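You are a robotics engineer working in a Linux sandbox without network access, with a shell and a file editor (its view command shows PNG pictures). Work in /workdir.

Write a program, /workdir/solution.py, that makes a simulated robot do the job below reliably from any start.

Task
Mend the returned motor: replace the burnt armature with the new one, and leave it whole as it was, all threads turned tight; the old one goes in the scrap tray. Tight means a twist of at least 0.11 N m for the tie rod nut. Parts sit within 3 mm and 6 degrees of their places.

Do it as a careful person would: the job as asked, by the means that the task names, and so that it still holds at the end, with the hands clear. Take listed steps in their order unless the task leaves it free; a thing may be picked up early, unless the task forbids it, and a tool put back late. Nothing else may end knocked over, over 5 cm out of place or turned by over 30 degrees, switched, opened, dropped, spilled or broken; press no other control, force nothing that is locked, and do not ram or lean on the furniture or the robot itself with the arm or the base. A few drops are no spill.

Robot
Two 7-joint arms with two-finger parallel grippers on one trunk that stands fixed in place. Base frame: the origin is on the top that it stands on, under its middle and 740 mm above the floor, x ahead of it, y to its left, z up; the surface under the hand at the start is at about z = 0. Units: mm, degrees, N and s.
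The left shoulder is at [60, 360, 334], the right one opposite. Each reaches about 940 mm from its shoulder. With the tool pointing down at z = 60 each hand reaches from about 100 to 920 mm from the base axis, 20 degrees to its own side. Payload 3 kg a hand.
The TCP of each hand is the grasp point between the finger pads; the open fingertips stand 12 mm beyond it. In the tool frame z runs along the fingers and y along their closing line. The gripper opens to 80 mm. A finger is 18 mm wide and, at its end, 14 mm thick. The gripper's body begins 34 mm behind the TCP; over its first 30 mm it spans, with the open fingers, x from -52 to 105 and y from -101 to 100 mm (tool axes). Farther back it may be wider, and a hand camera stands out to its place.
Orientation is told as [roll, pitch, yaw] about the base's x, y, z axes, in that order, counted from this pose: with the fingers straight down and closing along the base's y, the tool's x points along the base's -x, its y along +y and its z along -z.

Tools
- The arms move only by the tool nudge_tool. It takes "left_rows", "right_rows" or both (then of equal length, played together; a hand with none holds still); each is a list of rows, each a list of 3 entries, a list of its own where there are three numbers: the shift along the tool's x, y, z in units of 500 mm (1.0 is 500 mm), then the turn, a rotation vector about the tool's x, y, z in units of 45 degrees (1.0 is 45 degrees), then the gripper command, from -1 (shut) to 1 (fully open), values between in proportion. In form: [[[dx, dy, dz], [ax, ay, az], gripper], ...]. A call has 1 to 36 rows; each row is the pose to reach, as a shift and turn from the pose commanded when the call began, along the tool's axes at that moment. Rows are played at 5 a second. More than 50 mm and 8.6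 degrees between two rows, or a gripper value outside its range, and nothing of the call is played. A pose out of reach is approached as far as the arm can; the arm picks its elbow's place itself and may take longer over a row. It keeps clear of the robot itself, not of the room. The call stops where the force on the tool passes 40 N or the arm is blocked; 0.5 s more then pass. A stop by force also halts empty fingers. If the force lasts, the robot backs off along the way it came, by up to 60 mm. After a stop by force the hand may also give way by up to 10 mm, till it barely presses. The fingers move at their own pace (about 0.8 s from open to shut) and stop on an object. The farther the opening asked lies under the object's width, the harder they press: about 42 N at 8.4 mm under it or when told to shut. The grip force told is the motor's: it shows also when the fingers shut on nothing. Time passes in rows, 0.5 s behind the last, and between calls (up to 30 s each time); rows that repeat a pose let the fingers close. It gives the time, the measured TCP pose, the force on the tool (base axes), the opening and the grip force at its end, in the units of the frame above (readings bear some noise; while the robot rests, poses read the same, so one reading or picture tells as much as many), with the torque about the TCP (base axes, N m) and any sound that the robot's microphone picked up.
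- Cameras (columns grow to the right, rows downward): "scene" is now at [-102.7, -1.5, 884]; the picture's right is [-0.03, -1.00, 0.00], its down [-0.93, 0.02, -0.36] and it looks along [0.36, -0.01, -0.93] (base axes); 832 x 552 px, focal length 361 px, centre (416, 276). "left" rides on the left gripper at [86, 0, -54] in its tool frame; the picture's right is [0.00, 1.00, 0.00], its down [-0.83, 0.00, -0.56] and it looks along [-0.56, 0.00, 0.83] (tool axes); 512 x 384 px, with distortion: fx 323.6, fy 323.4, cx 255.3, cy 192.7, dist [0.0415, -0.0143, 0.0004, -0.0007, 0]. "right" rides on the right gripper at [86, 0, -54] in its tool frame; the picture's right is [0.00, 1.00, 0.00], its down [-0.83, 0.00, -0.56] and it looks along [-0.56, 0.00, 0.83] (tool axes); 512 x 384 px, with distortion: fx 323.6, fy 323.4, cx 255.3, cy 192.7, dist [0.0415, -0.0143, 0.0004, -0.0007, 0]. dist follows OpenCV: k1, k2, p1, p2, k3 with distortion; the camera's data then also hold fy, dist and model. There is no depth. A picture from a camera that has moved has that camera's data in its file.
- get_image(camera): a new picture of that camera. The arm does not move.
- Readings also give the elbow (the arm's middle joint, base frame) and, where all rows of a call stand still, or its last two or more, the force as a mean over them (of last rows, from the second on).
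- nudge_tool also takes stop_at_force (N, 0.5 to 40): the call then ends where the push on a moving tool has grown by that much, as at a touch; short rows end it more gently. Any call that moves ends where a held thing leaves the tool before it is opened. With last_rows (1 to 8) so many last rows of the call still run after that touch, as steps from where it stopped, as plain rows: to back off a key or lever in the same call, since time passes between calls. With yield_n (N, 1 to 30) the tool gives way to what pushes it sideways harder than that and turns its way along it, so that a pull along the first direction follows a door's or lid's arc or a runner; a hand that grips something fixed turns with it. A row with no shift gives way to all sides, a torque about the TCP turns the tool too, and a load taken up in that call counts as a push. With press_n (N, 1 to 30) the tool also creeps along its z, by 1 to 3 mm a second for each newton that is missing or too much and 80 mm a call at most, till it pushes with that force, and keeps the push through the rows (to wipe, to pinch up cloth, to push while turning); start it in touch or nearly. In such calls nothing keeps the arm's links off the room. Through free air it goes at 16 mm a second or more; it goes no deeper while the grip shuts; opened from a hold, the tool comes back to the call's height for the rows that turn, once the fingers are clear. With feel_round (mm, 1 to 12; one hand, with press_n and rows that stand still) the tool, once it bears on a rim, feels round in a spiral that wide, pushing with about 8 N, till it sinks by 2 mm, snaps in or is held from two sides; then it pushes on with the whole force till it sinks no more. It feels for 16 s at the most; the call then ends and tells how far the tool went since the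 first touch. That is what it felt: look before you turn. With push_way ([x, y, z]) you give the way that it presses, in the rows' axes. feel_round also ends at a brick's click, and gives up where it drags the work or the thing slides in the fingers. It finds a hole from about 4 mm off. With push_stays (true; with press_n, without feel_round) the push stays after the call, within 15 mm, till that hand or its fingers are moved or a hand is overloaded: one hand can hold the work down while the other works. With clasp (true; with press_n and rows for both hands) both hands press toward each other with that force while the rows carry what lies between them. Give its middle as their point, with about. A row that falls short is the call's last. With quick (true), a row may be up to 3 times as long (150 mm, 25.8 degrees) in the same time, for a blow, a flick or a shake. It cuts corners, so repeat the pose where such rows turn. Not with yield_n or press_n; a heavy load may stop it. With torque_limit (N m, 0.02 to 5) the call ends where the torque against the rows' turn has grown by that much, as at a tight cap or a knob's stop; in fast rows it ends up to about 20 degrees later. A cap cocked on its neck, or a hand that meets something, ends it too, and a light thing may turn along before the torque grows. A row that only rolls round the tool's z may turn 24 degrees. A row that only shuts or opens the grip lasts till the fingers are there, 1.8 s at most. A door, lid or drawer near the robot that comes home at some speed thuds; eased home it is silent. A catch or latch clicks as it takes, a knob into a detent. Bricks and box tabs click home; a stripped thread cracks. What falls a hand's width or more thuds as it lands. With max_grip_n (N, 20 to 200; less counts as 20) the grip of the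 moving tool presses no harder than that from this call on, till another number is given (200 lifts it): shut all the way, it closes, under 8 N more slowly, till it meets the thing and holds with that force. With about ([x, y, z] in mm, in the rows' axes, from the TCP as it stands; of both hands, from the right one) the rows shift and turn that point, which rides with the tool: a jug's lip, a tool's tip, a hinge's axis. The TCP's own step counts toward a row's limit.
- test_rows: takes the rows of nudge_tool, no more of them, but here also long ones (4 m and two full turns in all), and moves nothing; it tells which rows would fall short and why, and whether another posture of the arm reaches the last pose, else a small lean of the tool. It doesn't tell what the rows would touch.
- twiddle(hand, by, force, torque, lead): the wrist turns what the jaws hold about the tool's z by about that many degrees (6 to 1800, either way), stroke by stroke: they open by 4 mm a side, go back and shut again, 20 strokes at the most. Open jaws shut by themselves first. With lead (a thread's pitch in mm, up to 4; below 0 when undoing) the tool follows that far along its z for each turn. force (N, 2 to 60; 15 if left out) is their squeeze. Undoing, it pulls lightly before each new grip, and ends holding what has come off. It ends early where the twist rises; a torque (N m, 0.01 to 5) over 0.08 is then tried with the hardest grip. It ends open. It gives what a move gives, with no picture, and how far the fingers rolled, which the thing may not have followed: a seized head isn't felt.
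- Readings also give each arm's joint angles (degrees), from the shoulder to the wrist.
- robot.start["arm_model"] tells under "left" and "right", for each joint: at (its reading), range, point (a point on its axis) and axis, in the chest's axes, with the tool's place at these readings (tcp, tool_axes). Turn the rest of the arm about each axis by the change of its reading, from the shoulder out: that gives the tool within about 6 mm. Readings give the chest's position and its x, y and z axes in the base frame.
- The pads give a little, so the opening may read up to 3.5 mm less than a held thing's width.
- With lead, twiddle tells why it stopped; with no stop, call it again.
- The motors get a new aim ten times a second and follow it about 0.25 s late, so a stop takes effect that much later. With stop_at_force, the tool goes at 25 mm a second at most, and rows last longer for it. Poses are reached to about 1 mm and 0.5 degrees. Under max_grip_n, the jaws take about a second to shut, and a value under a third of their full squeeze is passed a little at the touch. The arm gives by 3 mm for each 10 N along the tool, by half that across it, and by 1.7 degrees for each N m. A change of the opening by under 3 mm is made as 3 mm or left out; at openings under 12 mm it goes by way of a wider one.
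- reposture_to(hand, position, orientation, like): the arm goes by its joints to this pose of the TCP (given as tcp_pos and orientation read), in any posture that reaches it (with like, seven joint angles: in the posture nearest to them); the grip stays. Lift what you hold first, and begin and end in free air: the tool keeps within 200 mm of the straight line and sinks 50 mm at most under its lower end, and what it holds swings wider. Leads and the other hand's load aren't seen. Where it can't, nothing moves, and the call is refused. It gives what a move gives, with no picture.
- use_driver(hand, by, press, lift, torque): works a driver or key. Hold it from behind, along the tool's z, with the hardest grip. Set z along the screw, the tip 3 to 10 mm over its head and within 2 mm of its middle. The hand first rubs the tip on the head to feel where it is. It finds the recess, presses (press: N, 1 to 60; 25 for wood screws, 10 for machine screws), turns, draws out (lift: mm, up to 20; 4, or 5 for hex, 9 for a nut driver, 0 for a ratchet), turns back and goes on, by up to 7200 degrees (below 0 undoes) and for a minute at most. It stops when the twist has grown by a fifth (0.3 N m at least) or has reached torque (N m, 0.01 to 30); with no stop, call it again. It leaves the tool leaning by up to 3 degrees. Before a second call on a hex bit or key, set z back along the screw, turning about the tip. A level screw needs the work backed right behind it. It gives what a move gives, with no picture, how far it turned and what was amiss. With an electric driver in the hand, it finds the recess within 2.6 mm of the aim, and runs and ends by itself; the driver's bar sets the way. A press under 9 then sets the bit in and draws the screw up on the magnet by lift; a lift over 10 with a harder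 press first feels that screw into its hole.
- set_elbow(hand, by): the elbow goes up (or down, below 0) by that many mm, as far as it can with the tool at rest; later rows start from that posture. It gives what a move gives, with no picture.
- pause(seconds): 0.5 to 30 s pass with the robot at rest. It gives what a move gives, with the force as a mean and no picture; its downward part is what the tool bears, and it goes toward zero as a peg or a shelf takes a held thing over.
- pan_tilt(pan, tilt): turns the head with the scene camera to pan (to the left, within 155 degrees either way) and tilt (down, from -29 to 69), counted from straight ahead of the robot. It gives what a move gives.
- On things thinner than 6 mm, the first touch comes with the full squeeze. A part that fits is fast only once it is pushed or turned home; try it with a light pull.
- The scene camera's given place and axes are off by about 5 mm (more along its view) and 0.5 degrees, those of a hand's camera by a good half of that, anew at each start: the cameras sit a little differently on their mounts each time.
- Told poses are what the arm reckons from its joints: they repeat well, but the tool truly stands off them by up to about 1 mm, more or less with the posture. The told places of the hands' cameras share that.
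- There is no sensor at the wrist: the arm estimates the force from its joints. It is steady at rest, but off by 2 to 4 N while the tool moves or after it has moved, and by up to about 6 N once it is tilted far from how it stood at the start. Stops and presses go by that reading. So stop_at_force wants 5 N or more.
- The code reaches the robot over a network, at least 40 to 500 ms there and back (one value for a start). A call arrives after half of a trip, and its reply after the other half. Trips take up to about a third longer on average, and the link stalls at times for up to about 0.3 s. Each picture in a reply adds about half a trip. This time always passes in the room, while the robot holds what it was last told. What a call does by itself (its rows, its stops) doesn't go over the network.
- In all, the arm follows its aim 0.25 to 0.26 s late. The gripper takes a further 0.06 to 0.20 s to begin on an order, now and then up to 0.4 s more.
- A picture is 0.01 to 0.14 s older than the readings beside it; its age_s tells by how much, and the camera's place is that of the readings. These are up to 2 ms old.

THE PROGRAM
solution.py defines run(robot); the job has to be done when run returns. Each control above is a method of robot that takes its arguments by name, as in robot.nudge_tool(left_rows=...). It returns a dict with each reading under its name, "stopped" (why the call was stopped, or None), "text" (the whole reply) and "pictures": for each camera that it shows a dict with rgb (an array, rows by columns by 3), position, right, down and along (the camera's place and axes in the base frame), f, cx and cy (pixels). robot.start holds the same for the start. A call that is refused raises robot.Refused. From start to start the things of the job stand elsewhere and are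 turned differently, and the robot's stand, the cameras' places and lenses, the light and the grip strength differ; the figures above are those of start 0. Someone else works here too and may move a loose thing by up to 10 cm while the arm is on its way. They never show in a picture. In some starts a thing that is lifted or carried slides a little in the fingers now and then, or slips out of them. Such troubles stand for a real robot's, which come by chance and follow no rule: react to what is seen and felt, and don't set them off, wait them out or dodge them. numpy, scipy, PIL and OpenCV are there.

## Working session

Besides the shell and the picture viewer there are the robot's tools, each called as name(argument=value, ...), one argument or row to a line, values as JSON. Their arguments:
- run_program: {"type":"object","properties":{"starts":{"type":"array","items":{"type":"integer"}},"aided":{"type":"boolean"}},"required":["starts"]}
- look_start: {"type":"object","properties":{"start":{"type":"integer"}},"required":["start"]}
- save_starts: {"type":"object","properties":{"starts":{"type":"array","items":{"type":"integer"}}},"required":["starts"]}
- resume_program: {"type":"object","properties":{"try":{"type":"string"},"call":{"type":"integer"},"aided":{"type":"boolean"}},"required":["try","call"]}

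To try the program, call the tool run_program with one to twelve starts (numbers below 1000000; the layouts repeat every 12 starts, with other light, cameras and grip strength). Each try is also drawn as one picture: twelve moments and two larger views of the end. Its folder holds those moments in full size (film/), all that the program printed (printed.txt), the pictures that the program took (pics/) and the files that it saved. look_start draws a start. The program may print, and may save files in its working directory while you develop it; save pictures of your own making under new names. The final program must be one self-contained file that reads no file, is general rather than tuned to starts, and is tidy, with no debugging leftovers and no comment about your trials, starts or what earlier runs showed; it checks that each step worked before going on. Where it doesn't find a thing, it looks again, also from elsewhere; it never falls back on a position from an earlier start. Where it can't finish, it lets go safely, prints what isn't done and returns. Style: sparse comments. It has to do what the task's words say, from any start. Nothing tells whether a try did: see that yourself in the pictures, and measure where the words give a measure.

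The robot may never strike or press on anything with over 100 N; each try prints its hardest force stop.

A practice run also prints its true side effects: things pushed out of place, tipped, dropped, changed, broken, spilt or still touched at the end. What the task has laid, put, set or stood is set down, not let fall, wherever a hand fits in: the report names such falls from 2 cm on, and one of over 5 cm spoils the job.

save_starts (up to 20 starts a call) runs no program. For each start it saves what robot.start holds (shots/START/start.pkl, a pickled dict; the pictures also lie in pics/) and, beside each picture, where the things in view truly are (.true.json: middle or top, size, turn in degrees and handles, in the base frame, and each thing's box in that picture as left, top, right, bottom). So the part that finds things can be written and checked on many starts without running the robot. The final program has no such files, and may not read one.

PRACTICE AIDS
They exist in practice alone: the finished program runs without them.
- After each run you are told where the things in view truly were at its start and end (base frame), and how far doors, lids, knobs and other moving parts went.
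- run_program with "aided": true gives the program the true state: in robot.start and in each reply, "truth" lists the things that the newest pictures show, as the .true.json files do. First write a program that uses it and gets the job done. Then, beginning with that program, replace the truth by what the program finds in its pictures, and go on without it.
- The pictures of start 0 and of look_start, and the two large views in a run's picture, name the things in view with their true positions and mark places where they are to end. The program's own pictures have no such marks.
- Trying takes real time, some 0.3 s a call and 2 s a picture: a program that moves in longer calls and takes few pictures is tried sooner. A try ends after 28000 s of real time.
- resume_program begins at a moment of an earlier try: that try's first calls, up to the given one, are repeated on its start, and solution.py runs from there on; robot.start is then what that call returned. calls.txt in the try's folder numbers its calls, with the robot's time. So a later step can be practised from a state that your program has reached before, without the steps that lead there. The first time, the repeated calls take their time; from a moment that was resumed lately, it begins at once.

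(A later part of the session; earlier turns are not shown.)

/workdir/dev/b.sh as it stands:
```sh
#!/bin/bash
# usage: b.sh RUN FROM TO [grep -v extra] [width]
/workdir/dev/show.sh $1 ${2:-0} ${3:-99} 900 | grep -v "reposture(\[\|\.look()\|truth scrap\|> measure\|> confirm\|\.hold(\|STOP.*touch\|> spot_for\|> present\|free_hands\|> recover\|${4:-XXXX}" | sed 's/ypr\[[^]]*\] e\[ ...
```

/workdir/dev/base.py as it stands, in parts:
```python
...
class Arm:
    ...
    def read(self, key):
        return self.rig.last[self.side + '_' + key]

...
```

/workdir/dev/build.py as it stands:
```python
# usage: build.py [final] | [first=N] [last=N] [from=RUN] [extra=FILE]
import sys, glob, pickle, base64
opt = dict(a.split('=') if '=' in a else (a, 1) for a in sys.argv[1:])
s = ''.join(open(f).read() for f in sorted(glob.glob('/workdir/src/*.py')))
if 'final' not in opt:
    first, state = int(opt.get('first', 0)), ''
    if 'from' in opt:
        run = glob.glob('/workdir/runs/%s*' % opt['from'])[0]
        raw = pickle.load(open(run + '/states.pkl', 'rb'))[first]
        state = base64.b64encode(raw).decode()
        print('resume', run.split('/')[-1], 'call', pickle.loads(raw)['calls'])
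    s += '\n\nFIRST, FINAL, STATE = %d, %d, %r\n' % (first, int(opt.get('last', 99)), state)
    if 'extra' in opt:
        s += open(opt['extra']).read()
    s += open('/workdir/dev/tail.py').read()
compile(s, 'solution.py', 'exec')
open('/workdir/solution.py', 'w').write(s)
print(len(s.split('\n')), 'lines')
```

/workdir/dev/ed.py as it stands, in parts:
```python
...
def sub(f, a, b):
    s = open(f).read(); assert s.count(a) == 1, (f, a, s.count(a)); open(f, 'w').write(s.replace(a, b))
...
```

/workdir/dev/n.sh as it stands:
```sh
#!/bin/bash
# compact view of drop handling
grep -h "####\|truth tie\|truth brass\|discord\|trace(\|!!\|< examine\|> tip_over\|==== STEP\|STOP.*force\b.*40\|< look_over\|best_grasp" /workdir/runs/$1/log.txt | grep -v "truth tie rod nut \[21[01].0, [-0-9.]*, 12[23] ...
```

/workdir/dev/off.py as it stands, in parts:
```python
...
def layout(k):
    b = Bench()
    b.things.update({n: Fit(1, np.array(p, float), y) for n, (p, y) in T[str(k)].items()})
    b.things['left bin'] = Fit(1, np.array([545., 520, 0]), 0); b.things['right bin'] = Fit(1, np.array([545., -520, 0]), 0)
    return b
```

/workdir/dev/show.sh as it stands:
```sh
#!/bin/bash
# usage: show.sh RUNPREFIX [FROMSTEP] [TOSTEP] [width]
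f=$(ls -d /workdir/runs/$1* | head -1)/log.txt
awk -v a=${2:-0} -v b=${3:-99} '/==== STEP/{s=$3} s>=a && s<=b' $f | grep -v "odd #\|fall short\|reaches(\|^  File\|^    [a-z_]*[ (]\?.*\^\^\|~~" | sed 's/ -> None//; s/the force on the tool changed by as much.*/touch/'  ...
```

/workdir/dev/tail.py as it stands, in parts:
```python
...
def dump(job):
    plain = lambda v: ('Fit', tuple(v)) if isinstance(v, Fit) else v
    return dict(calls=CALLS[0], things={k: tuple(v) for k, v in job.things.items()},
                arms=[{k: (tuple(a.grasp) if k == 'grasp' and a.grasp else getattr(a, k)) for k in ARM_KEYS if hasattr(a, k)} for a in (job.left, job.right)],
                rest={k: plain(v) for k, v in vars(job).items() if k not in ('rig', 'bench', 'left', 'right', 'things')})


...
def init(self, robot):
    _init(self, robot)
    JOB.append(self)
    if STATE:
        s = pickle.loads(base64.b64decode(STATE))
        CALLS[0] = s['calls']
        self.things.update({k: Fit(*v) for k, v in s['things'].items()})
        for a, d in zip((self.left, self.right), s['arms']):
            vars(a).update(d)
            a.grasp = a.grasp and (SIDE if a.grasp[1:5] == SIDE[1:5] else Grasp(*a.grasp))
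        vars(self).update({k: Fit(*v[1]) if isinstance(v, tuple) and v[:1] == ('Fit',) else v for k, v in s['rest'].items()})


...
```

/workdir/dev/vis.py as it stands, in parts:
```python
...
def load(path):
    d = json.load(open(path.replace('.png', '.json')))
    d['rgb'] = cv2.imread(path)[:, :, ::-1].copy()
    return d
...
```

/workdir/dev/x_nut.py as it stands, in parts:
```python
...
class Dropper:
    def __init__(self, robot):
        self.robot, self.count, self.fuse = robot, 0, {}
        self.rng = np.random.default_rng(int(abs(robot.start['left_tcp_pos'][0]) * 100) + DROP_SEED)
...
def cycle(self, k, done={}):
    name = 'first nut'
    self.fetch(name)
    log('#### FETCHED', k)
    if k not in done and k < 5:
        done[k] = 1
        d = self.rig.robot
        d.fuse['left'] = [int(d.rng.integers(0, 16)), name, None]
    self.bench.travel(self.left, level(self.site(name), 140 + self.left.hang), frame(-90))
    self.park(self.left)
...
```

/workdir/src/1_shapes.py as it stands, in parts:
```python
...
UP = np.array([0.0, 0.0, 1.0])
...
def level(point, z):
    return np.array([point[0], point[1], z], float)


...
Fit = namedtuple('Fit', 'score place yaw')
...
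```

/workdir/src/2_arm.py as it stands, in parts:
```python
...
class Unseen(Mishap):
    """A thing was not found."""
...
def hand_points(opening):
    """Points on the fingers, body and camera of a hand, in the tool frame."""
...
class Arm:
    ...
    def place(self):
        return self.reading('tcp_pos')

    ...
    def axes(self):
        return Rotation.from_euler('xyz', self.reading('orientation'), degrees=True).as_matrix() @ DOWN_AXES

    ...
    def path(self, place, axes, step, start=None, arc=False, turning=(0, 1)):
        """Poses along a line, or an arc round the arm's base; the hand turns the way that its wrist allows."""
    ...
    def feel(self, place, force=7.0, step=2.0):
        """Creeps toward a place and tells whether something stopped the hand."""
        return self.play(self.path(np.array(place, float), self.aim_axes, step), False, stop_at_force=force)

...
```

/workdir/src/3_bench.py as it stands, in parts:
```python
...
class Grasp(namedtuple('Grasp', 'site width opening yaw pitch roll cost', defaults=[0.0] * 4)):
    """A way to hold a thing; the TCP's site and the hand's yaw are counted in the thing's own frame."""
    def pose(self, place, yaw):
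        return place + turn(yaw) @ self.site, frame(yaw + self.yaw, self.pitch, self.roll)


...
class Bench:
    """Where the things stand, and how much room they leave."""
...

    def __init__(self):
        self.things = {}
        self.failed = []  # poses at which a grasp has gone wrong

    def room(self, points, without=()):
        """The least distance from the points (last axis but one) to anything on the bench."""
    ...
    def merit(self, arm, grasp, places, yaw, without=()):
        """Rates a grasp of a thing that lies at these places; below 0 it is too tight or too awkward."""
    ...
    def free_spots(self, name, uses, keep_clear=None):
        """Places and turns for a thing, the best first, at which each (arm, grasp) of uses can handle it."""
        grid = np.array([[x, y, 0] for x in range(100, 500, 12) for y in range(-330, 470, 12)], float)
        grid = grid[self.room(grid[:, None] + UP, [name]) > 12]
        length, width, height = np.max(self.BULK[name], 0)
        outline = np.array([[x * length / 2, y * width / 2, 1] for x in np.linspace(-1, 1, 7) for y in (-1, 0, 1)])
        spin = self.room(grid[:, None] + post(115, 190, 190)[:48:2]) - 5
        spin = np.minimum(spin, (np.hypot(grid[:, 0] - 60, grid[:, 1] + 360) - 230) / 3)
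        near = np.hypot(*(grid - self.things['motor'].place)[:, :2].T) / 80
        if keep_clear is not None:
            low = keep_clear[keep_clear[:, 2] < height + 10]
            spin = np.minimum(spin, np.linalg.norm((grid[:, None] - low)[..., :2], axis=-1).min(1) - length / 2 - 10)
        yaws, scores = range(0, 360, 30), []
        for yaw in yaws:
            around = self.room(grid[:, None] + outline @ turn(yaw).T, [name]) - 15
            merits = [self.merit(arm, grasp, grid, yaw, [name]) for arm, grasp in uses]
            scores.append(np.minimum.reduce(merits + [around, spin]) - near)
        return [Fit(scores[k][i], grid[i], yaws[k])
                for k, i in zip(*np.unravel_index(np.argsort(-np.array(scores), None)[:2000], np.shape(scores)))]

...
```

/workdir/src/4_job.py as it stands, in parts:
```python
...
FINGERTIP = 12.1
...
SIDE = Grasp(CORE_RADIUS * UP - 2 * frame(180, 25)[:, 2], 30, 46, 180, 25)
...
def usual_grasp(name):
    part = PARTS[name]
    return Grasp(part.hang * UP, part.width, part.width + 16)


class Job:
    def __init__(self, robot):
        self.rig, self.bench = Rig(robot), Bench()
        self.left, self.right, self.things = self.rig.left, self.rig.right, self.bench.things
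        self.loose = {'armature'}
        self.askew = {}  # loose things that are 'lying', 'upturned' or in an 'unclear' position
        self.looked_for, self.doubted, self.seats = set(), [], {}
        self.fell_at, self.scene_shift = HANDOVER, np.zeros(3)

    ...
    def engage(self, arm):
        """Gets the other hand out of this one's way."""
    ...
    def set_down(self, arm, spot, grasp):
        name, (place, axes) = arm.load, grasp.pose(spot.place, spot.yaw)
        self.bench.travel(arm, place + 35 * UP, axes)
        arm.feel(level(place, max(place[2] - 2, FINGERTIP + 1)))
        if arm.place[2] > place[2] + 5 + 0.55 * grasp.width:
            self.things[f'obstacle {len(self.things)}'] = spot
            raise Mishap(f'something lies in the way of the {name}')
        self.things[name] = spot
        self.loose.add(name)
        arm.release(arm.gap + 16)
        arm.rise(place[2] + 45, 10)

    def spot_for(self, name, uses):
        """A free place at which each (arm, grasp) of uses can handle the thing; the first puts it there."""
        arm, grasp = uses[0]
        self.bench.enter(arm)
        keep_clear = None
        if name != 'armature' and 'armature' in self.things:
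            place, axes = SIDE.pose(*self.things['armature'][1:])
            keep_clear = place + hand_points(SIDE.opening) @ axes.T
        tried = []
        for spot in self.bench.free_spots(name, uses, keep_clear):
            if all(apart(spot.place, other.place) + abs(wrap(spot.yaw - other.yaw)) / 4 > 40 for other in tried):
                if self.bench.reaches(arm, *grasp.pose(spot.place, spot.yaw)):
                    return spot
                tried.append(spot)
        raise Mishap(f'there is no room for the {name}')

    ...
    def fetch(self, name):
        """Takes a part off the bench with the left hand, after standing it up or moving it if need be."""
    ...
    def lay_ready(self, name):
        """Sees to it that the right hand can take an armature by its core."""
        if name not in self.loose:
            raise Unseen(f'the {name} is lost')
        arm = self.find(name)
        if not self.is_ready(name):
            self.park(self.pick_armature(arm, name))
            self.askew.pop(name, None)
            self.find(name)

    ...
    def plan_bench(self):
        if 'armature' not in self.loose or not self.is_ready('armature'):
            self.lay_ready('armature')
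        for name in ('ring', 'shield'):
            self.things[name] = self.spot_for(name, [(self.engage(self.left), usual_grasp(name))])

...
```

View /tmp/s.png

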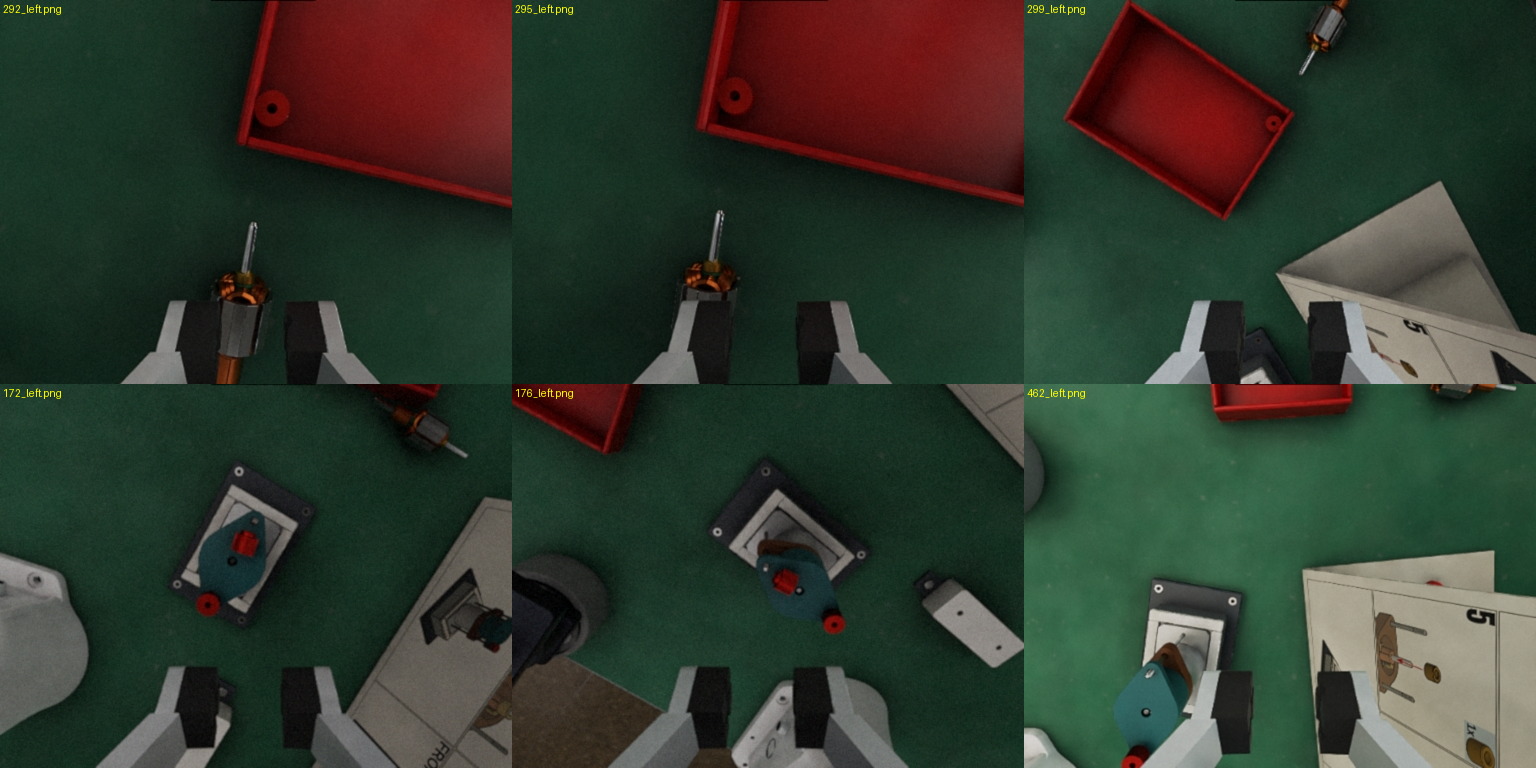

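```bash
cd /workdir && cp -r src dev/src_v4 && cat dev/ed.py && python - <<'EOF'
import sys; sys.path.insert(0,'dev')
from ed import *
sub(B,"""    def __init__(self):
        self.things = {}
""","""    def __init__(self, things=()):
        self.things = dict(things)
""")
sub(B,"""        near = np.hypot(*(grid - self.things['motor'].place)[:, :2].T) / 80
""","""        way = np.linspace(grid, self.things['motor'].place, 12, axis=1) + UP
        near = np.hypot(*(way[:, -1] - grid)[:, :2].T) / 80
        if name != 'armature':
            near = 2 * near + 6 * (self.room(way, set(self.things) - {'tray'}) < 20)
""")
sub(B,"""            scores.append(np.minimum.reduce(merits + [around, spin]) - near)""","""            scores.append(np.minimum.reduce(merits + [around, np.minimum(spin, 16)]) - near)""")
sub(J,"""        for spot in self.bench.free_spots(name, uses, keep_clear):""","""        for spot in Bench({**self.reserved, **self.things}).free_spots(name, uses, keep_clear):""")
sub(J,"""            self.things[name] = self.spot_for(name, [(self.engage(self.left), usual_grasp(name))])""","""            self.reserved[name] = self.spot_for(name, [(self.engage(self.left), usual_grasp(name))])""")
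sub(J,"""        self.loose = {'armature'}
""","""        self.loose, self.reserved = {'armature'}, {}
""")
sub(J,"""        self.things[name] = spot
        self.loose.add(name)
""","""        self.things[name] = spot
        self.reserved.pop(name, None)
        self.loose.add(name)
""")
sub(J,"""        arm.feel(level(place, max(place[2] - 2, FINGERTIP + 1)))""","""        arm.feel(level(place, max(place[2] - 2, 1 - (hand_points(arm.gap) @ axes[2]).min())))""")
EOF
python - <<'EOF'
s=open('/workdir/dev/tail.py').read()
s=s.replace("""rest={k: plain(v) for k, v in vars(job).items() if k not in ('rig', 'bench', 'left', 'right', 'things')})""","""reserved={k: tuple(v) for k, v in job.reserved.items()},
                rest={k: plain(v) for k, v in vars(job).items() if k not in ('rig', 'bench', 'left', 'right', 'things', 'reserved')})""")
s=s.replace("""        for a, d in zip((self.left, self.right), s['arms']):""","""        self.reserved.update({k: Fit(*v) for k, v in s['reserved'].items()})
        for a, d in zip((self.left, self.right), s['arms']):""")
open('/workdir/dev/tail.py','w').write(s)
s=open('/workdir/dev/x_nut.py').read()
s=s.replace("""    self.fetch(name)
""","""    if name not in self.loose:
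        raise Unseen('lost')
    self.fetch(name)
""")
open('/workdir/dev/x_nut.py','w').write(s)
EOF
cat dev/off.py
```

```text
S, A, B, J = ['/workdir/src/' + f for f in ('1_shapes.py', '2_arm.py', '3_bench.py', '4_job.py')]
def sub(f, a, b):
    s = open(f).read(); assert s.count(a) == 1, (f, a, s.count(a)); open(f, 'w').write(s.replace(a, b))
def between(f, a, b, new):
    """replaces from the start of a up to (not including) b"""
    s = open(f).read(); assert s.count(a) == 1, (f, a, s.count(a)); i = s.index(a); j = s.index(b, i + 1) if b else len(s)
    open(f, 'w').write(s[:i] + new + s[j:])
import json, glob, numpy as np
exec(''.join(open(f).read() for f in sorted(glob.glob('/workdir/src/*.py'))))
np.set_printoptions(suppress=True, precision=1, linewidth=200)
T = json.load(open('/workdir/dev/things.json'))
class FakeArm(Arm):
    def __init__(self, name, side):
        self.name, self.side = name, side
        self.base = np.array([60.0, 360.0 * side, 0.0])
L, R = FakeArm('left', 1), FakeArm('right', -1)
def layout(k):
    b = Bench()
    b.things.update({n: Fit(1, np.array(p, float), y) for n, (p, y) in T[str(k)].items()})
    b.things['left bin'] = Fit(1, np.array([545., 520, 0]), 0); b.things['right bin'] = Fit(1, np.array([545., -520, 0]), 0)
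    return b
```

```bash
cd /workdir && cat > /tmp/plan.py <<'EOF'
exec(open('/workdir/dev/off.py').read())
import time
for k in range(48,60):
    b=layout(k if str(k) in T else k%12)
    a=b.things['armature']; out=[]
    t=time.time()
    if b.merit(R,SIDE,a.place,a.yaw,['armature'])<6:
        s=b.free_spots('armature',[(L,Grasp(17.5*UP,30,44)),(R,SIDE)])[0]; b.things['armature']=s; out.append('A%s'%s.place[:2].astype(int))
    p,ax=SIDE.pose(*b.things['armature'][1:]); kc=p+hand_points(46)@ax.T
    for n in ('ring','shield','first nut','second nut','bearing','spacer'):
        s=b.free_spots(n,[(L,usual_grasp(n))],kc)[0]; b.things[n]=s; out.append('%s%s%.0f'%(n[:2],s.place[:2].astype(int),s.score))
    print(k%12,'M',b.things['motor'].place[1],'T',b.things['tray'].place[:2].astype(int),' '.join(out),'%.0fs'%(time.time()-t))
EOF
python /tmp/plan.py
```

```text
0 M 0.0 T [304 300] A[460 318] ri[ 184 -138]3 sh[208 138]4 fi[268 138]3 se[388 366]-0 be[364 426]-1 sp[436 258]-1 2s
1 M -150.0 T [251 192] A[304 -30] ri[196  18]12 sh[ 328 -234]12 fi[ 304 -138]14 se[268  42]11 be[ 352 -138]10 sp[ 352 -330]10 3s
2 M -150.0 T [204 197] A[304 -30] ri[196  18]12 sh[280  78]9 fi[ 304 -150]14 se[ 352 -222]12 be[ 352 -294]11 sp[ 304 -210]11 3s
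3 M -150.0 T [216 120] A[388 114] ri[316 -30]12 sh[ 328 -234]12 fi[208 -30]13 se[ 304 -150]12 be[340  42]10 sp[ 352 -138]10 3s
4 M -150.0 T [246 179] A[400 138] ri[208  -6]12 sh[292  30]7 fi[ 304 -246]8 se[ 328 -330]6 be[400 222]6 sp[172  78]7 3s
5 M -150.0 T [158  88] A[304 -30] ri[292  78]10 sh[ 328 -234]12 fi[ 304 -138]14 se[ 364 -138]12 be[ 352 -330]10 sp[196 -42]11 3s
6 M -150.0 T [181 173] A[244   6] ri[328 -66]12 sh[ 328 -234]12 fi[ 304 -138]14 se[340   6]11 be[292  54]10 sp[196 -42]11 3s
7 M 50.0 T [321 361] A[ 328 -282] ri[ 184 -114]10 sh[460 366]-2 fi[304 -30]11 se[ 328 -150]8 be[ 376 -330]6 sp[316 -78]8 3s
8 M -150.0 T [254 181] A[292   6] ri[196  18]12 sh[424  90]8 fi[ 304 -234]10 se[244 -42]9 be[352  54]10 sp[400 174]7 3s
9 M -150.0 T [177 139] A[340 222] ri[280   6]10 sh[ 328 -234]12 fi[196 -30]13 se[304 -66]13 be[ 352 -330]10 sp[268  78]10 3s
10 M -150.0 T [203 109] A[364  54] ri[352 150]8 sh[460 102]7 fi[208 -30]13 se[304 -66]13 be[304   6]11 sp[268 -30]11 3s
11 M -50.0 T [135 157] ri[328 -30]13 sh[280  90]12 fi[340  42]12 se[ 364 -198]11 be[364 102]11 sp[304 162]10 3s
```

```bash
cd /workdir && python dev/build.py
```

```text
1658 lines
```

run_program(
  starts=[128,129,130,131,132,133,134,135,136,137,138,139],
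  aided=true,
)

```text
start 128: the program ran to its end; ended at 1631 s after 830 calls; force stops 0; side effects: none; picture: runs/041_start128/film.png
truly, at the start (base frame, mm): motor housing middle [210.0, -150.0, 76.0], turned -90.0 degrees; new armature middle [276.0, -41.0, 15.0], turned -62.0 degrees; brush ring middle [210.0, -150.0, 82.0], turned -90.0 degrees; end shield middle [210.0, -150.0, 101.0], turned -90.0 degrees; tie rod nut middle [210.0, -119.0, 122.0], turned -90.0 degrees; tie rod nut middle [210.0, -181.0, 122.0], turned -90.0 degrees; scrap tray top [254.0, 181.0, 4.0], turned -68.0 degrees; returned motor leaflet middle [471.0, -270.0, 133.0], turned -78.0 degrees; parts bin middle [545.0, -670.0, 35.0], turned -90.0 degrees
truly, at the end (base frame, mm): motor housing middle [210.0, -149.0, 76.0], turned -90.0 degrees; brush ring middle [210.0, -150.0, 82.0], turned -90.0 degrees; end shield middle [210.0, -149.0, 102.0], turned -90.0 degrees; tie rod nut middle [325.0, -179.0, 7.0], turned -67.0 degrees; tie rod nut middle [400.0, 173.0, 7.0], turned -176.0 degrees; burnt armature middle [254.0, 179.0, 19.0], turned -68.0 degrees; scrap tray top [254.0, 181.0, 4.0], turned -68.0 degrees
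Trouble in "fit the first nut": the first nut seems to have moved
Trouble in "fit the first nut": the right hand has no room at the first nut
Trouble in "fit the first nut": the right hand has no room at the first nut
Trouble in "fit the first nut": the right hand has no room at the first nut
Trouble in "fit the first nut": the right hand has no room at the first nut
Trouble in "fit the first nut": the right hand has no room at the first nut
Trouble in "fit the first nut": the right hand has no room at the first nut
Trouble in "fit the first nut": the right hand has no room at the first nut
Trouble in "fit the first nut": the right hand has no room at the first nut
Trouble in "fit the first nut": the right hand has no room at the first nut
Not done: fit the first nut, fit the second nut, tighten the nuts, check the motor

start 129: the program ran to its end; ended at 1808 s after 838 calls; force stops 0; side effects: none; picture: runs/041_start129/film.png
truly, at the start (base frame, mm): motor housing middle [210.0, -150.0, 76.0], turned -90.0 degrees; new armature middle [244.0, -267.0, 15.0], turned -96.0 degrees; brush ring middle [210.0, -150.0, 82.0], turned -90.0 degrees; end shield middle [210.0, -150.0, 101.0], turned -90.0 degrees; tie rod nut middle [210.0, -119.0, 122.0], turned -90.0 degrees; tie rod nut middle [210.0, -181.0, 122.0], turned -90.0 degrees; scrap tray top [177.0, 139.0, 4.0], turned -106.0 degrees; returned motor leaflet middle [472.0, -79.0, 133.0], turned -81.0 degrees
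truly, at the end (base frame, mm): motor housing middle [210.0, -150.0, 76.0], turned -90.0 degrees; new armature middle [210.0, -150.0, 64.0], turned 141.0 degrees; brush ring middle [209.0, -149.0, 82.0], turned -90.0 degrees; end shield middle [210.0, -150.0, 101.0], turned -91.0 degrees; tie rod nut middle [209.0, -119.0, 122.0], turned -104.0 degrees; tie rod nut middle [210.0, -181.0, 122.0], turned 178.0 degrees; burnt armature middle [173.0, 140.0, 19.0], turned 165.0 degrees; scrap tray top [177.0, 139.0, 4.0], turned -106.0 degrees
Trouble in "take out the old armature": the right hand closed to 43 mm on a thing of 30 mm
The motor is mended and the burnt armature is in the scrap tray.

start 130: the program ran to its end; ended at 1731 s after 823 calls; force stops 1, the hardest at 40 N; side effects: none; picture: runs/041_start130/film.png
truly, at the start (base frame, mm): motor housing middle [210.0, -150.0, 76.0], turned -90.0 degrees; new armature middle [99.0, -171.0, 15.0], turned 165.0 degrees; brush ring middle [210.0, -150.0, 82.0], turned -90.0 degrees; end shield middle [210.0, -150.0, 101.0], turned -90.0 degrees; tie rod nut middle [210.0, -119.0, 122.0], turned -90.0 degrees; tie rod nut middle [210.0, -181.0, 122.0], turned -90.0 degrees; scrap tray top [203.0, 109.0, 4.0], turned -98.0 degrees; returned motor leaflet middle [447.0, -253.0, 133.0], turned -96.0 degrees; parts bin middle [545.0, -670.0, 35.0], turned -90.0 degrees
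truly, at the end (base frame, mm): motor housing middle [210.0, -150.0, 76.0], turned -91.0 degrees; brush ring middle [209.0, -151.0, 82.0], turned -91.0 degrees; end shield middle [209.0, -152.0, 105.0], turned 89.0 degrees; tie rod nut middle [210.0, -119.0, 121.0], turned 179.0 degrees; tie rod nut middle [209.0, -157.0, 126.0], turned -166.0 degrees; burnt armature middle [199.0, 90.0, 19.0], turned 172.0 degrees; scrap tray top [203.0, 109.0, 4.0], turned -98.0 degrees
Trouble in "tighten the nuts": the fingers did not pass the second nut
Trouble in "tighten the nuts": the fingers did not pass the second nut
Trouble in "tighten the nuts": the fingers did not pass the second nut
Trouble in "tighten the nuts": the fingers did not pass the second nut
Trouble in "tighten the nuts": the fingers did not pass the second nut
Trouble in "tighten the nuts": the fingers did not pass the second nut
Trouble in "tighten the nuts": the fingers did not pass the second nut
Trouble in "tighten the nuts": the fingers did not pass the second nut
Trouble in "tighten the nuts": the fingers did not pass the second nut
Trouble in "tighten the nuts": the fingers did not pass the second nut
Not done: tighten the nuts, check the motor

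start 131: the program ran to its end; ended at 1553 s after 742 calls; force stops 0; side effects: none; picture: runs/041_start131/film.png
truly, at the start (base frame, mm): motor housing middle [210.0, -50.0, 76.0], turned -90.0 degrees; new armature middle [299.0, -141.0, 15.0], turned 100.0 degrees; brush ring middle [210.0, -50.0, 82.0], turned -90.0 degrees; end shield middle [210.0, -50.0, 101.0], turned -90.0 degrees; tie rod nut middle [210.0, -19.0, 122.0], turned -90.0 degrees; tie rod nut middle [210.0, -81.0, 122.0], turned -90.0 degrees; scrap tray top [135.0, 157.0, 4.0], turned -77.0 degrees; returned motor leaflet middle [522.0, 32.0, 133.0], turned -89.0 degrees
truly, at the end (base frame, mm): motor housing middle [210.0, -50.0, 76.0], turned -91.0 degrees; new armature middle [210.0, -51.0, 64.0], turned 18.0 degrees; brush ring middle [209.0, -50.0, 82.0], turned -91.0 degrees; end shield middle [209.0, -50.0, 101.0], turned -91.0 degrees; tie rod nut middle [210.0, -19.0, 122.0], turned 164.0 degrees; tie rod nut middle [209.0, -81.0, 122.0], turned 166.0 degrees; burnt armature middle [138.0, 155.0, 19.0], turned -38.0 degrees; scrap tray top [135.0, 157.0, 4.0], turned -77.0 degrees
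Trouble in "fit the spacer": the left hand closed to 0 mm on a thing of 12 mm
The motor is mended and the burnt armature is in the scrap tray.

start 132: the program ran to its end; ended at 2117 s after 867 calls; force stops 0; side effects: none; picture: runs/041_start132/film.png
truly, at the start (base frame, mm): motor housing middle [210.0, 0.0, 76.0], turned -90.0 degrees; new armature middle [131.0, -195.0, 15.0], turned -110.0 degrees; brush ring middle [210.0, 0.0, 82.0], turned -90.0 degrees; end shield middle [210.0, 0.0, 101.0], turned -90.0 degrees; tie rod nut middle [210.0, 31.0, 122.0], turned -90.0 degrees; tie rod nut middle [210.0, -31.0, 122.0], turned -90.0 degrees; scrap tray top [304.0, 300.0, 4.0], turned -63.0 degrees; returned motor leaflet middle [400.0, -90.0, 133.0], turned -89.0 degrees; scrap tray middle [304.0, 300.0, 15.0], turned -63.0 degrees; parts bin middle [545.0, 520.0, 35.0], turned -90.0 degrees
truly, at the end (base frame, mm): motor housing middle [210.0, 0.0, 76.0], turned -90.0 degrees; new armature middle [210.0, 1.0, 64.0], turned -138.0 degrees; brush ring middle [210.0, 0.0, 82.0], turned 90.0 degrees; end shield middle [211.0, 1.0, 101.0], turned -90.0 degrees; tie rod nut middle [210.0, 31.0, 122.0], turned 161.0 degrees; tie rod nut middle [211.0, -31.0, 122.0], turned 109.0 degrees; burnt armature middle [305.0, 303.0, 19.0], turned 22.0 degrees; scrap tray top [304.0, 300.0, 4.0], turned -63.0 degrees
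Trouble in "scrap the old armature": the right hand was stopped: stopped (right hand): the arm was blocked; the commanded pose is now the measured one
Trouble in "scrap the old armature": the right hand was stopped: stopped (right hand): the arm was blocked (hand on something outside); the commanded pose is now the measured one
The motor is mended and the burnt armature is in the scrap tray.

start 133: the program ran to its end; ended at 1545 s after 756 calls; force stops 0; side effects: none; picture: runs/041_start133/film.png
truly, at the start (base frame, mm): motor housing middle [210.0, -150.0, 76.0], turned -90.0 degrees; new armature middle [317.0, -256.0, 15.0], turned 134.0 degrees; brush ring middle [210.0, -150.0, 82.0], turned -90.0 degrees; end shield middle [210.0, -150.0, 101.0], turned -90.0 degrees; tie rod nut middle [210.0, -119.0, 122.0], turned -90.0 degrees; tie rod nut middle [210.0, -181.0, 122.0], turned -90.0 degrees; scrap tray top [251.0, 192.0, 4.0], turned -104.0 degrees; returned motor leaflet middle [504.0, -189.0, 133.0], turned -86.0 degrees; parts bin middle [545.0, -670.0, 35.0], turned -90.0 degrees
truly, at the end (base frame, mm): motor housing middle [210.0, -150.0, 76.0], turned -90.0 degrees; new armature middle [209.0, -151.0, 64.0], turned -168.0 degrees; brush ring middle [209.0, -151.0, 82.0], turned -90.0 degrees; end shield middle [209.0, -150.0, 101.0], turned -90.0 degrees; tie rod nut middle [209.0, -119.0, 122.0], turned 164.0 degrees; tie rod nut middle [210.0, -181.0, 122.0], turned -173.0 degrees; burnt armature middle [253.0, 188.0, 19.0], turned 166.0 degrees; scrap tray top [251.0, 192.0, 4.0], turned -104.0 degrees
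Trouble in "scrap the old armature": the tray seems to have moved
The motor is mended and the burnt armature is in the scrap tray.

start 134: the program ran to its end; ended at 1544 s after 754 calls; force stops 0; side effects: none; picture: runs/041_start134/film.png
truly, at the start (base frame, mm): motor housing middle [210.0, -150.0, 76.0], turned -90.0 degrees; new armature middle [332.0, -263.0, 15.0], turned 130.0 degrees; brush ring middle [210.0, -150.0, 82.0], turned -90.0 degrees; end shield middle [210.0, -150.0, 101.0], turned -90.0 degrees; tie rod nut middle [210.0, -119.0, 122.0], turned -90.0 degrees; tie rod nut middle [210.0, -181.0, 122.0], turned -90.0 degrees; scrap tray top [204.0, 197.0, 4.0], turned -124.0 degrees; returned motor leaflet middle [501.0, -91.0, 133.0], turned -91.0 degrees; parts bin middle [545.0, -670.0, 35.0], turned -90.0 degrees
truly, at the end (base frame, mm): motor housing middle [210.0, -150.0, 76.0], turned -90.0 degrees; new armature middle [210.0, -151.0, 64.0], turned 48.0 degrees; brush ring middle [210.0, -151.0, 82.0], turned -91.0 degrees; end shield middle [209.0, -151.0, 101.0], turned -90.0 degrees; tie rod nut middle [210.0, -119.0, 122.0], turned 146.0 degrees; tie rod nut middle [210.0, -181.0, 122.0], turned -145.0 degrees; burnt armature middle [193.0, 198.0, 19.0], turned 146.0 degrees; scrap tray top [204.0, 197.0, 4.0], turned -124.0 degrees
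Trouble in "lay the new armature ready": the armature seems to have moved
Trouble in "scrap the old armature": the tray seems to have moved
The motor is mended and the burnt armature is in the scrap tray.

start 135: the program ran to its end; ended at 1710 s after 759 calls; force stops 0; side effects: none; picture: runs/041_start135/film.png
truly, at the start (base frame, mm): motor housing middle [210.0, -150.0, 76.0], turned -90.0 degrees; new armature middle [324.0, -341.0, 15.0], turned -110.0 degrees; brush ring middle [210.0, -150.0, 82.0], turned -90.0 degrees; end shield middle [210.0, -150.0, 101.0], turned -90.0 degrees; tie rod nut middle [210.0, -119.0, 122.0], turned -90.0 degrees; tie rod nut middle [210.0, -181.0, 122.0], turned -90.0 degrees; scrap tray top [216.0, 120.0, 4.0], turned -80.0 degrees; returned motor leaflet middle [493.0, -195.0, 133.0], turned -88.0 degrees; parts bin middle [545.0, -670.0, 35.0], turned -90.0 degrees
truly, at the end (base frame, mm): motor housing middle [210.0, -150.0, 76.0], turned -91.0 degrees; new armature middle [210.0, -150.0, 64.0], turned -1.0 degrees; brush ring middle [210.0, -149.0, 82.0], turned -91.0 degrees; end shield middle [210.0, -149.0, 101.0], turned -91.0 degrees; tie rod nut middle [210.0, -119.0, 122.0], turned -175.0 degrees; tie rod nut middle [209.0, -181.0, 122.0], turned -160.0 degrees; burnt armature middle [212.0, 116.0, 19.0], turned -170.0 degrees; scrap tray top [216.0, 120.0, 4.0], turned -80.0 degrees
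The motor is mended and the burnt armature is in the scrap tray.

start 136: the program ran to its end; ended at 1620 s after 725 calls; force stops 0; side effects: none; picture: runs/041_start136/film.png
truly, at the start (base frame, mm): motor housing middle [210.0, -150.0, 76.0], turned -90.0 degrees; new armature middle [95.0, -142.0, 15.0], turned -74.0 degrees; brush ring middle [210.0, -150.0, 82.0], turned -90.0 degrees; end shield middle [210.0, -150.0, 101.0], turned -90.0 degrees; tie rod nut middle [210.0, -119.0, 122.0], turned -90.0 degrees; tie rod nut middle [210.0, -181.0, 122.0], turned -90.0 degrees; scrap tray top [246.0, 179.0, 4.0], turned -76.0 degrees; returned motor leaflet middle [461.0, -218.0, 133.0], turned -74.0 degrees
truly, at the end (base frame, mm): motor housing middle [210.0, -150.0, 76.0], turned -89.0 degrees; new armature middle [210.0, -150.0, 64.0], turned -167.0 degrees; brush ring middle [210.0, -149.0, 82.0], turned -90.0 degrees; end shield middle [210.0, -149.0, 101.0], turned -89.0 degrees; tie rod nut middle [210.0, -119.0, 122.0], turned -61.0 degrees; tie rod nut middle [210.0, -181.0, 122.0], turned 174.0 degrees; burnt armature middle [247.0, 178.0, 19.0], turned 13.0 degrees; scrap tray top [246.0, 179.0, 4.0], turned -76.0 degrees
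The motor is mended and the burnt armature is in the scrap tray.

start 137: the program ran to its end; ended at 3188 s after 1516 calls; force stops 0; side effects: none; picture: runs/041_start137/film.png
truly, at the start (base frame, mm): motor housing middle [210.0, -150.0, 76.0], turned -90.0 degrees; new armature middle [340.0, -311.0, 15.0], turned 48.0 degrees; brush ring middle [210.0, -150.0, 82.0], turned -90.0 degrees; end shield middle [210.0, -150.0, 101.0], turned -90.0 degrees; tie rod nut middle [210.0, -119.0, 122.0], turned -90.0 degrees; tie rod nut middle [210.0, -181.0, 122.0], turned -90.0 degrees; scrap tray top [158.0, 88.0, 4.0], turned -89.0 degrees; returned motor leaflet middle [510.0, -77.0, 133.0], turned -93.0 degrees; parts bin middle [545.0, -670.0, 35.0], turned -90.0 degrees
truly, at the end (base frame, mm): motor housing middle [210.0, -150.0, 76.0], turned -90.0 degrees; new armature middle [210.0, -150.0, 64.0], turned 163.0 degrees; brush ring middle [210.0, -149.0, 82.0], turned 90.0 degrees; rear bearing middle [210.0, -150.0, 106.0], turned -92.0 degrees; end shield middle [316.0, -42.0, 14.0], turned -68.0 degrees; tie rod nut middle [303.0, -138.0, 7.0], turned 109.0 degrees; tie rod nut middle [364.0, -138.0, 7.0], turned -50.0 degrees; burnt armature middle [168.0, 84.0, 19.0], turned 1.0 degrees; scrap tray top [158.0, 88.0, 4.0], turned -89.0 degrees
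Trouble in "lay the new armature ready": the armature seems to have moved
Trouble in "take off the shield": the shield slipped out of the left hand
Trouble in "fit the ring": the ring slipped out of the left hand
Trouble in "fit the shield": the shield does not go on
Trouble in "fit the shield": the shield does not go on
Trouble in "fit the shield": the shield does not go on
Trouble in "fit the shield": the shield does not go on
Trouble in "fit the shield": the shield does not go on
Trouble in "fit the shield": the shield does not go on
Trouble in "fit the shield": the shield does not go on
Trouble in "fit the shield": the shield does not go on
Trouble in "fit the shield": the shield does not go on
Trouble in "fit the shield": the shield does not go on
Not done: fit the shield, fit the first nut, fit the second nut, tighten the nuts, check the motor

start 138: the program ran to its end; ended at 2107 s after 987 calls; force stops 0; side effects: none; picture: runs/041_start138/film.png
truly, at the start (base frame, mm): motor housing middle [210.0, -150.0, 76.0], turned -90.0 degrees; new armature middle [275.0, -271.0, 15.0], turned 137.0 degrees; brush ring middle [210.0, -150.0, 82.0], turned -90.0 degrees; end shield middle [210.0, -150.0, 101.0], turned -90.0 degrees; tie rod nut middle [210.0, -119.0, 122.0], turned -90.0 degrees; tie rod nut middle [210.0, -181.0, 122.0], turned -90.0 degrees; scrap tray top [181.0, 173.0, 4.0], turned -105.0 degrees; returned motor leaflet middle [491.0, -31.0, 133.0], turned -86.0 degrees; parts bin middle [545.0, -670.0, 35.0], turned -90.0 degrees; parts bin middle [545.0, 370.0, 35.0], turned -90.0 degrees
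truly, at the end (base frame, mm): motor housing middle [210.0, -150.0, 76.0], turned -91.0 degrees; new armature middle [210.0, -151.0, 64.0], turned -167.0 degrees; brush ring middle [210.0, -151.0, 82.0], turned -91.0 degrees; end shield middle [210.0, -151.0, 101.0], turned -91.0 degrees; tie rod nut middle [211.0, -119.0, 122.0], turned 161.0 degrees; tie rod nut middle [209.0, -181.0, 122.0], turned 79.0 degrees; burnt armature middle [169.0, 156.0, 19.0], turned 166.0 degrees; scrap tray top [181.0, 173.0, 4.0], turned -105.0 degrees
Trouble in "fit the ring": the ring does not stay upright
The motor is mended and the burnt armature is in the scrap tray.

start 139: the program ran to its end; ended at 1631 s after 806 calls; force stops 1, the hardest at 40 N; side effects: none; picture: runs/041_start139/film.png
truly, at the start (base frame, mm): motor housing middle [210.0, 50.0, 76.0], turned -90.0 degrees; new armature middle [236.0, -38.0, 15.0], turned -162.0 degrees; brush ring middle [210.0, 50.0, 82.0], turned -90.0 degrees; end shield middle [210.0, 50.0, 101.0], turned -90.0 degrees; tie rod nut middle [210.0, 81.0, 122.0], turned -90.0 degrees; tie rod nut middle [210.0, 19.0, 122.0], turned -90.0 degrees; scrap tray top [321.0, 361.0, 4.0], turned -87.0 degrees; returned motor leaflet middle [457.0, -4.0, 133.0], turned -78.0 degrees; parts bin middle [545.0, 570.0, 35.0], turned -90.0 degrees; scrap tray middle [321.0, 361.0, 15.0], turned -87.0 degrees
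truly, at the end (base frame, mm): motor housing middle [210.0, 50.0, 76.0], turned -89.0 degrees; new armature middle [210.0, 49.0, 64.0], turned -166.0 degrees; brush ring middle [210.0, 49.0, 82.0], turned -89.0 degrees; end shield middle [210.0, 49.0, 101.0], turned -90.0 degrees; tie rod nut middle [209.0, 81.0, 122.0], turned 168.0 degrees; tie rod nut middle [210.0, 19.0, 122.0], turned -168.0 degrees; burnt armature middle [323.0, 362.0, 19.0], turned 137.0 degrees; scrap tray top [321.0, 361.0, 4.0], turned -87.0 degrees
The motor is mended and the burnt armature is in the scrap tray.
```

```bash
cd /workdir; dev/b.sh 041_start128 15 15 "" 170 | head -42; python - <<'EOF'
import pickle,numpy as np
np.set_printoptions(suppress=True,precision=0)
s=pickle.loads(pickle.load(open('/workdir/runs/041_start128/states.pkl','rb'))[15])
print({k:(v[1],round(v[2])) for k,v in s['things'].items()})
EOF
```

```text
 ==== STEP 15 fit the first nut after call 590 t 1194.7
 > fit(first nut)
 truth new armature [210.0, -149.0, 64.0] yaw 168.0 tilt 0
 truth end shield [210.0, -149.0, 102.0] yaw -90.0 tilt 0
 locate(ROD_TIP Fit(0.00 [209.11 -117.73 0. ] 0.0) 8.00) -> Fit(0.98 [208.52 -117.25 0. ] 0.0) 
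 locate(ROD_TIP Fit(0.98 [208.52 -117.25 0. ] 0.0) 8.00) -> Fit(0.94 [209.77 -118.03 0. ] 0.0) 
 < measure -> Fit(0.94 [209.15 -117.64 0. ] 0.0) 
 > fetch(first nut)
 > find(first nut)
 > examine(L first nut Fit(8.91 [304. -234. 0.] 0.0))
 locate(NUT Fit(8.91 [304. -234. 0.] 0.0) 14) -> Fit(0.85 [303.67 -233.74 0. ] 0.0) 
 locate(NUT Fit(0.85 [303.67 -233.74 0. ] 0.0) 14) -> Fit(0.85 [304.62 -234.07 0. ] 0.0) 
 < measure -> Fit(0.85 [304.15 -233.9 0. ] 0.0) 
 < examine -> Fit(0.85 [304.15 -233.9 0. ] 0.0) 
 < find -> L 
 > pick(L first nut [288])
 best_grasp(L [288] first nut) -> Grasp([0. 0. 15.] [14.5 30.5 0. 0. 0. 0. ]) 
 > take(L first nut Grasp([0. 0. 15.] [14.5 30.5 0. 0. 0. 0. ]) 6)
 truth tie rod nut [325.0, -179.0, 7.0] yaw -67.0 tilt 0
 !! confirm(L first nut) the first nut seems to have moved 
 !! take(L first nut Grasp([0. 0. 15.] [14.5 30.5 0. 0. 0. 0. ]) 6) the first nut seems to have moved 
 !! pick(L first nut [288]) the first nut seems to have moved 
 !! fetch(first nut) the first nut seems to have moved 
 !! fit(first nut) the first nut seems to have moved 
 ==== STEP 15 fit the first nut after call 611 t 1221.2
 > fit(first nut)
 locate(ROD_TIP Fit(0.00 [209.15 -117.64 0. ] 0.0) 8.00) -> Fit(0.99 [208.75 -117.16 0. ] 0.0) 
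 locate(ROD_TIP Fit(0.99 [208.75 -117.16 0. ] 0.0) 8.00) -> Fit(0.95 [209.96 -118.09 0. ] 0.0) 
 < measure -> Fit(0.95 [209.36 -117.63 0. ] 0.0) 
 > fetch(first nut)
 > find(first nut)
 > examine(L first nut Fit(0.85 [304.15 -233.9 0. ] 0.0))
 locate(NUT Fit(0.85 [304.15 -233.9 0. ] 0.0) 14) -> Fit(0.00 [283.29 -254.76 0. ] 0.0) 
 > look_over(L first nut Fit(0.85 [304.15 -233.9 0. ] 0.0))
 search(NUT [304.15 -233.9 0. ] 25) -> Fit(0.00 [271.94 -266.11 0. ] 0.0) 
 search(NUT [304.15 -233.9 0. ] 200 <bound method Bench.vacant of <<run_path>.Bench object at 0x7f4a4bd8e3c0>>) -> Fit(0.96 [323.53 -178.61 0. ] 0.0) 
 > examine(L first nut Fit(0.96 [323.53 -178.61 0. ] 0.0))
 locate(NUT Fit(0.96 [323.53 -178.61 0. ] 0.0) 14) -> Fit(0.84 [323.98 -178.47 0. ] 0.0) 
 locate(NUT Fit(0.84 [323.98 -178.47 0. ] 0.0) 14) -> Fit(0.86 [324.7 -179.01 0. ] 0.0) 
 < measure -> Fit(0.84 [324.34 -178.74 0. ] 0.0) 
 < examine -> Fit(0.84 [324.34 -178.74 0. ] 0.0) 
 < find -> L 
{'motor': (array([ 209., -149.,    0.]), -90), 'tray': (array([255., 182.,   0.]), 112), 'leaflet': (array([ 372., -288.,    0.]), 11), 'left bin': (array([533., 363.,   0.]), 0), 'right bin': (array([ 530., -656.,    0.]), 0), 'stand': (array([ 269., -357.,    0.]), 90), 'first nut': (array([ 304., -234.,    0.]), 0), 'second nut': (array([400., 174.,   0.]), 270), 'old armature': (array([254., 182.,   0.]), 112)}
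```

```bash
cd /workdir && dev/b.sh 041_start130 14 16 "L.roll\|close_on\|locate(" 190 | head -90
```

```text
 ==== STEP 14 fit the shield after call 515 t 1111.8
 > fit(shield)
 truth brass spacer [209.0, -151.0, 98.0] yaw 117.0 tilt 0
 truth rear bearing [209.0, -151.0, 105.0] yaw -90.0 tilt 0
 < measure -> Fit(0.78 [209.43 -150.6 0. ] -90.2) 
 > fetch(shield)
 > find(shield)
 > examine(L shield Fit(7.25 [340. 174. 0.] 240.0))
 < measure -> Fit(0.86 [341.48 171.36 0. ] 240.3) 
 < examine -> Fit(0.86 [341.48 171.36 0. ] 240.3) 
 < find -> L 
 > pick(L shield [144])
 best_grasp(L [144] shield) -> Grasp([0. 0. 22.] [45. 61. -14. 0. 0. 2.8]) 
 > take(L shield Grasp([0. 0. 22.] [45. 61. -14. 0. 0. 2.8]) 6)
 L.feel([341.48 171.36 22. ]) -> False | #534 t1144 p[341.7 171.2 21.8] F[0.5 0.5 -0.9] T0.09 gap 60.7/0
 < pick -> L 
 > park(L None)
 < spot_for -> Fit(10.60 [328. 30. 0.] 0.0) 
 > set_down(L Fit(10.60 [328. 30. 0.] 0.0) Grasp([0. 0. 22.] [45. 61. -14. 0. 0. 2.8]))
 L.feel([328. 30. 20.]) -> True | #541 t1157 p[327.6 30.4 22. ] F[1.1 0.5 -0.1] T0.17 gap 45.8/38
 L.release(61.80) | #542 t1158 p[327.6 30.5 21.9] F[1.1 0.6 -0.2] T0.18 gap 61.8/0
 > find(shield)
 > examine(L shield Fit(10.60 [328. 30. 0.] 0.0))
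 truth end shield [326.0, 31.0, 14.0] yaw 0.0 tilt 0
 < measure -> Fit(0.80 [326.17 29.87 0. ] -0.4) 
 < examine -> Fit(0.80 [326.17 29.87 0. ] -0.4) 
 < find -> L 
 > pick(L shield [144])
 best_grasp(L [144] shield) -> Grasp([0. 0. 22.] [45. 61. 180. 0. 0. 0.]) 
 > take(L shield Grasp([0. 0. 22.] [45. 61. 180. 0. 0. 0.]) 6)
 L.feel([326.17 29.87 22. ]) -> False | #556 t1176 p[326.2 30.1 22.3] F[0. -0.6 -1.9] T0.19 gap 61.8/0
 < pick -> L 
 > lower_onto(shield)
 L.feel([209.43 -150.6 140.3 ]) -> False | #561 t1189 p[209.8 -150.6 140.3] F[0.2 -0.2 -1.1] T0.20 gap 44.5/38
 L.settle([209.43 -150.6 117. ] ypr[-90.1 0. 0. ] [-0.01 0. 22.3 ]) | #565 t1195 p[209.3 -150.4 139.9] F[-0.3 0.8 -1.8] T0.00 gap 44.5/38
 L.feel([208.81 -150.45 106.3 ] 6 1.50) -> True | #566 t1200 p[209.2 -150.9 110.3] F[-0.2 0.7 -0.7] T0.14 gap 44.5/38
 L.release(59) | #567 t1202 p[209.2 -150.9 110.2] F[-0.2 0.5 -1.3] T0.13 gap 59.4/0
 > probe(shield 7)
 > touch([209.43 -150.6 175. ] -90.16 24 109.20 7)
 L.feel([209.43 -150.6 121.3 ] 7 1.50) -> True | #572 t1213 p[209.5 -151.2 127.5] F[-0.7 1.3 -0.7] T0.15 gap 24.4/0
 < touch -> 115.40 
 < probe -> 88.40 
 ==== STEP 15 fit the first nut after call 573 t 1214.7
 > fit(first nut)
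 truth brush ring [209.0, -150.0, 82.0] yaw -91.0 tilt 0
 truth end shield [209.0, -150.0, 102.0] yaw 90.0 tilt 0
 < measure -> Fit(0.96 [209.38 -119.69 0. ] 0.0) 
 > fetch(first nut)
 > find(first nut)
 > examine(L first nut Fit(12.98 [208. -30. 0.] 270.0))
 < measure -> Fit(0.82 [206.9 -30.47 0. ] 270.0) 
 < examine -> Fit(0.82 [206.9 -30.47 0. ] 270.0) 
 < find -> L 
 > pick(L first nut [288])
 best_grasp(L [288] first nut) -> Grasp([0. 0. 15.] [14.5 30.5 0. 0. 0. 0. ]) 
 > take(L first nut Grasp([0. 0. 15.] [14.5 30.5 0. 0. 0. 0. ]) 6)
 L.feel([206.9 -30.47 15. ]) -> False | #592 t1242 p[207.2 -30.3 14.8] F[0.3 0.6 -0.2] T0.14 gap 30.4/0
 < pick -> L 
 > lower_onto(first nut)
 L.feel([209.38 -119.69 139.9 ]) -> False | #597 t1250 p[209.3 -119.8 139.7] F[0.2 -0.6 -1.1] T0.21 gap 14.0/38
 L.settle([209.38 -119.69 124. ] ypr[-90.2 0. 0. ] [-0.07 -0. 14.9 ]) | #598 t1252 p[209.3 -119.7 139.2] F[-0.5 -0.2 -1.2] T0.17 gap 14.0/38
 L.feel([209.38 -119.63 125.9 ] 6 1.50) -> True | #599 t1254 p[210. -119.5 134.1] F[0.3 1.2 -0.3] T0.24 gap 14.0/38
 L.release(28.50) | #600 t1255 p[208.9 -119.3 134. ] F[0.3 0.8 -0.9] T0.20 gap 28.1/0
 > probe(first nut 7)
 > touch([209.38 -119.69 160. ] -90.16 0 123.20 7)
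 L.feel([209.38 -119.69 135.3 ] 7 1.50) -> True | #605 t1262 p[208.9 -120. 145.7] F[0.7 0.7 -0.5] T0.33 gap 0.0/28
 < touch -> 133.60 
 < probe -> 119.60 
 > run_down(first nut 119.60)
 > turn_nut(first nut 119.60 115.90)
 > reach_nut(first nut 119.60 118.93)
 L.feel([209.38 -119.69 134.6 ]) -> False | #610 t1271 p[208.9 -119.9 135. ] F[0.5 0.4 -0.2] T0.25 gap 24.1/0
 > probe(first nut)
 > touch([209.38 -119.69 160. ] -90.16 0 123.20 7.00)
 L.feel([209.38 -119.69 135.3 ] 7.00 1.50) -> True | #647 t1347 p[209.7 -119.8 142. ] F[-1.1 1.6 -0.6] T0.19 gap 0.0/30
 < touch -> 129.90 
 < probe -> 115.90 
 < run_down -> 115.90 
 ==== STEP 16 fit the second nut after call 648 t 1347.9
 > fit(second nut)
 truth brush ring [209.0, -150.0, 82.0] yaw -90.0 tilt 0
 truth rear bearing [209.0, -151.0, 106.0] yaw -90.0 tilt 0
 truth tie rod nut [209.0, -119.0, 122.0] yaw 80.0 tilt 0
 < measure -> Fit(0.94 [209.12 -181.39 0. ] 0.0) 
 > fetch(second nut)
 > find(second nut)
 > examine(L second nut Fit(10.35 [304. -234. 0.] 0.0))
 < measure -> Fit(0.83 [302.62 -234.98 0. ] 0.0) 
 < examine -> Fit(0.83 [302.62 -234.98 0. ] 0.0) 
 < find -> L 
```

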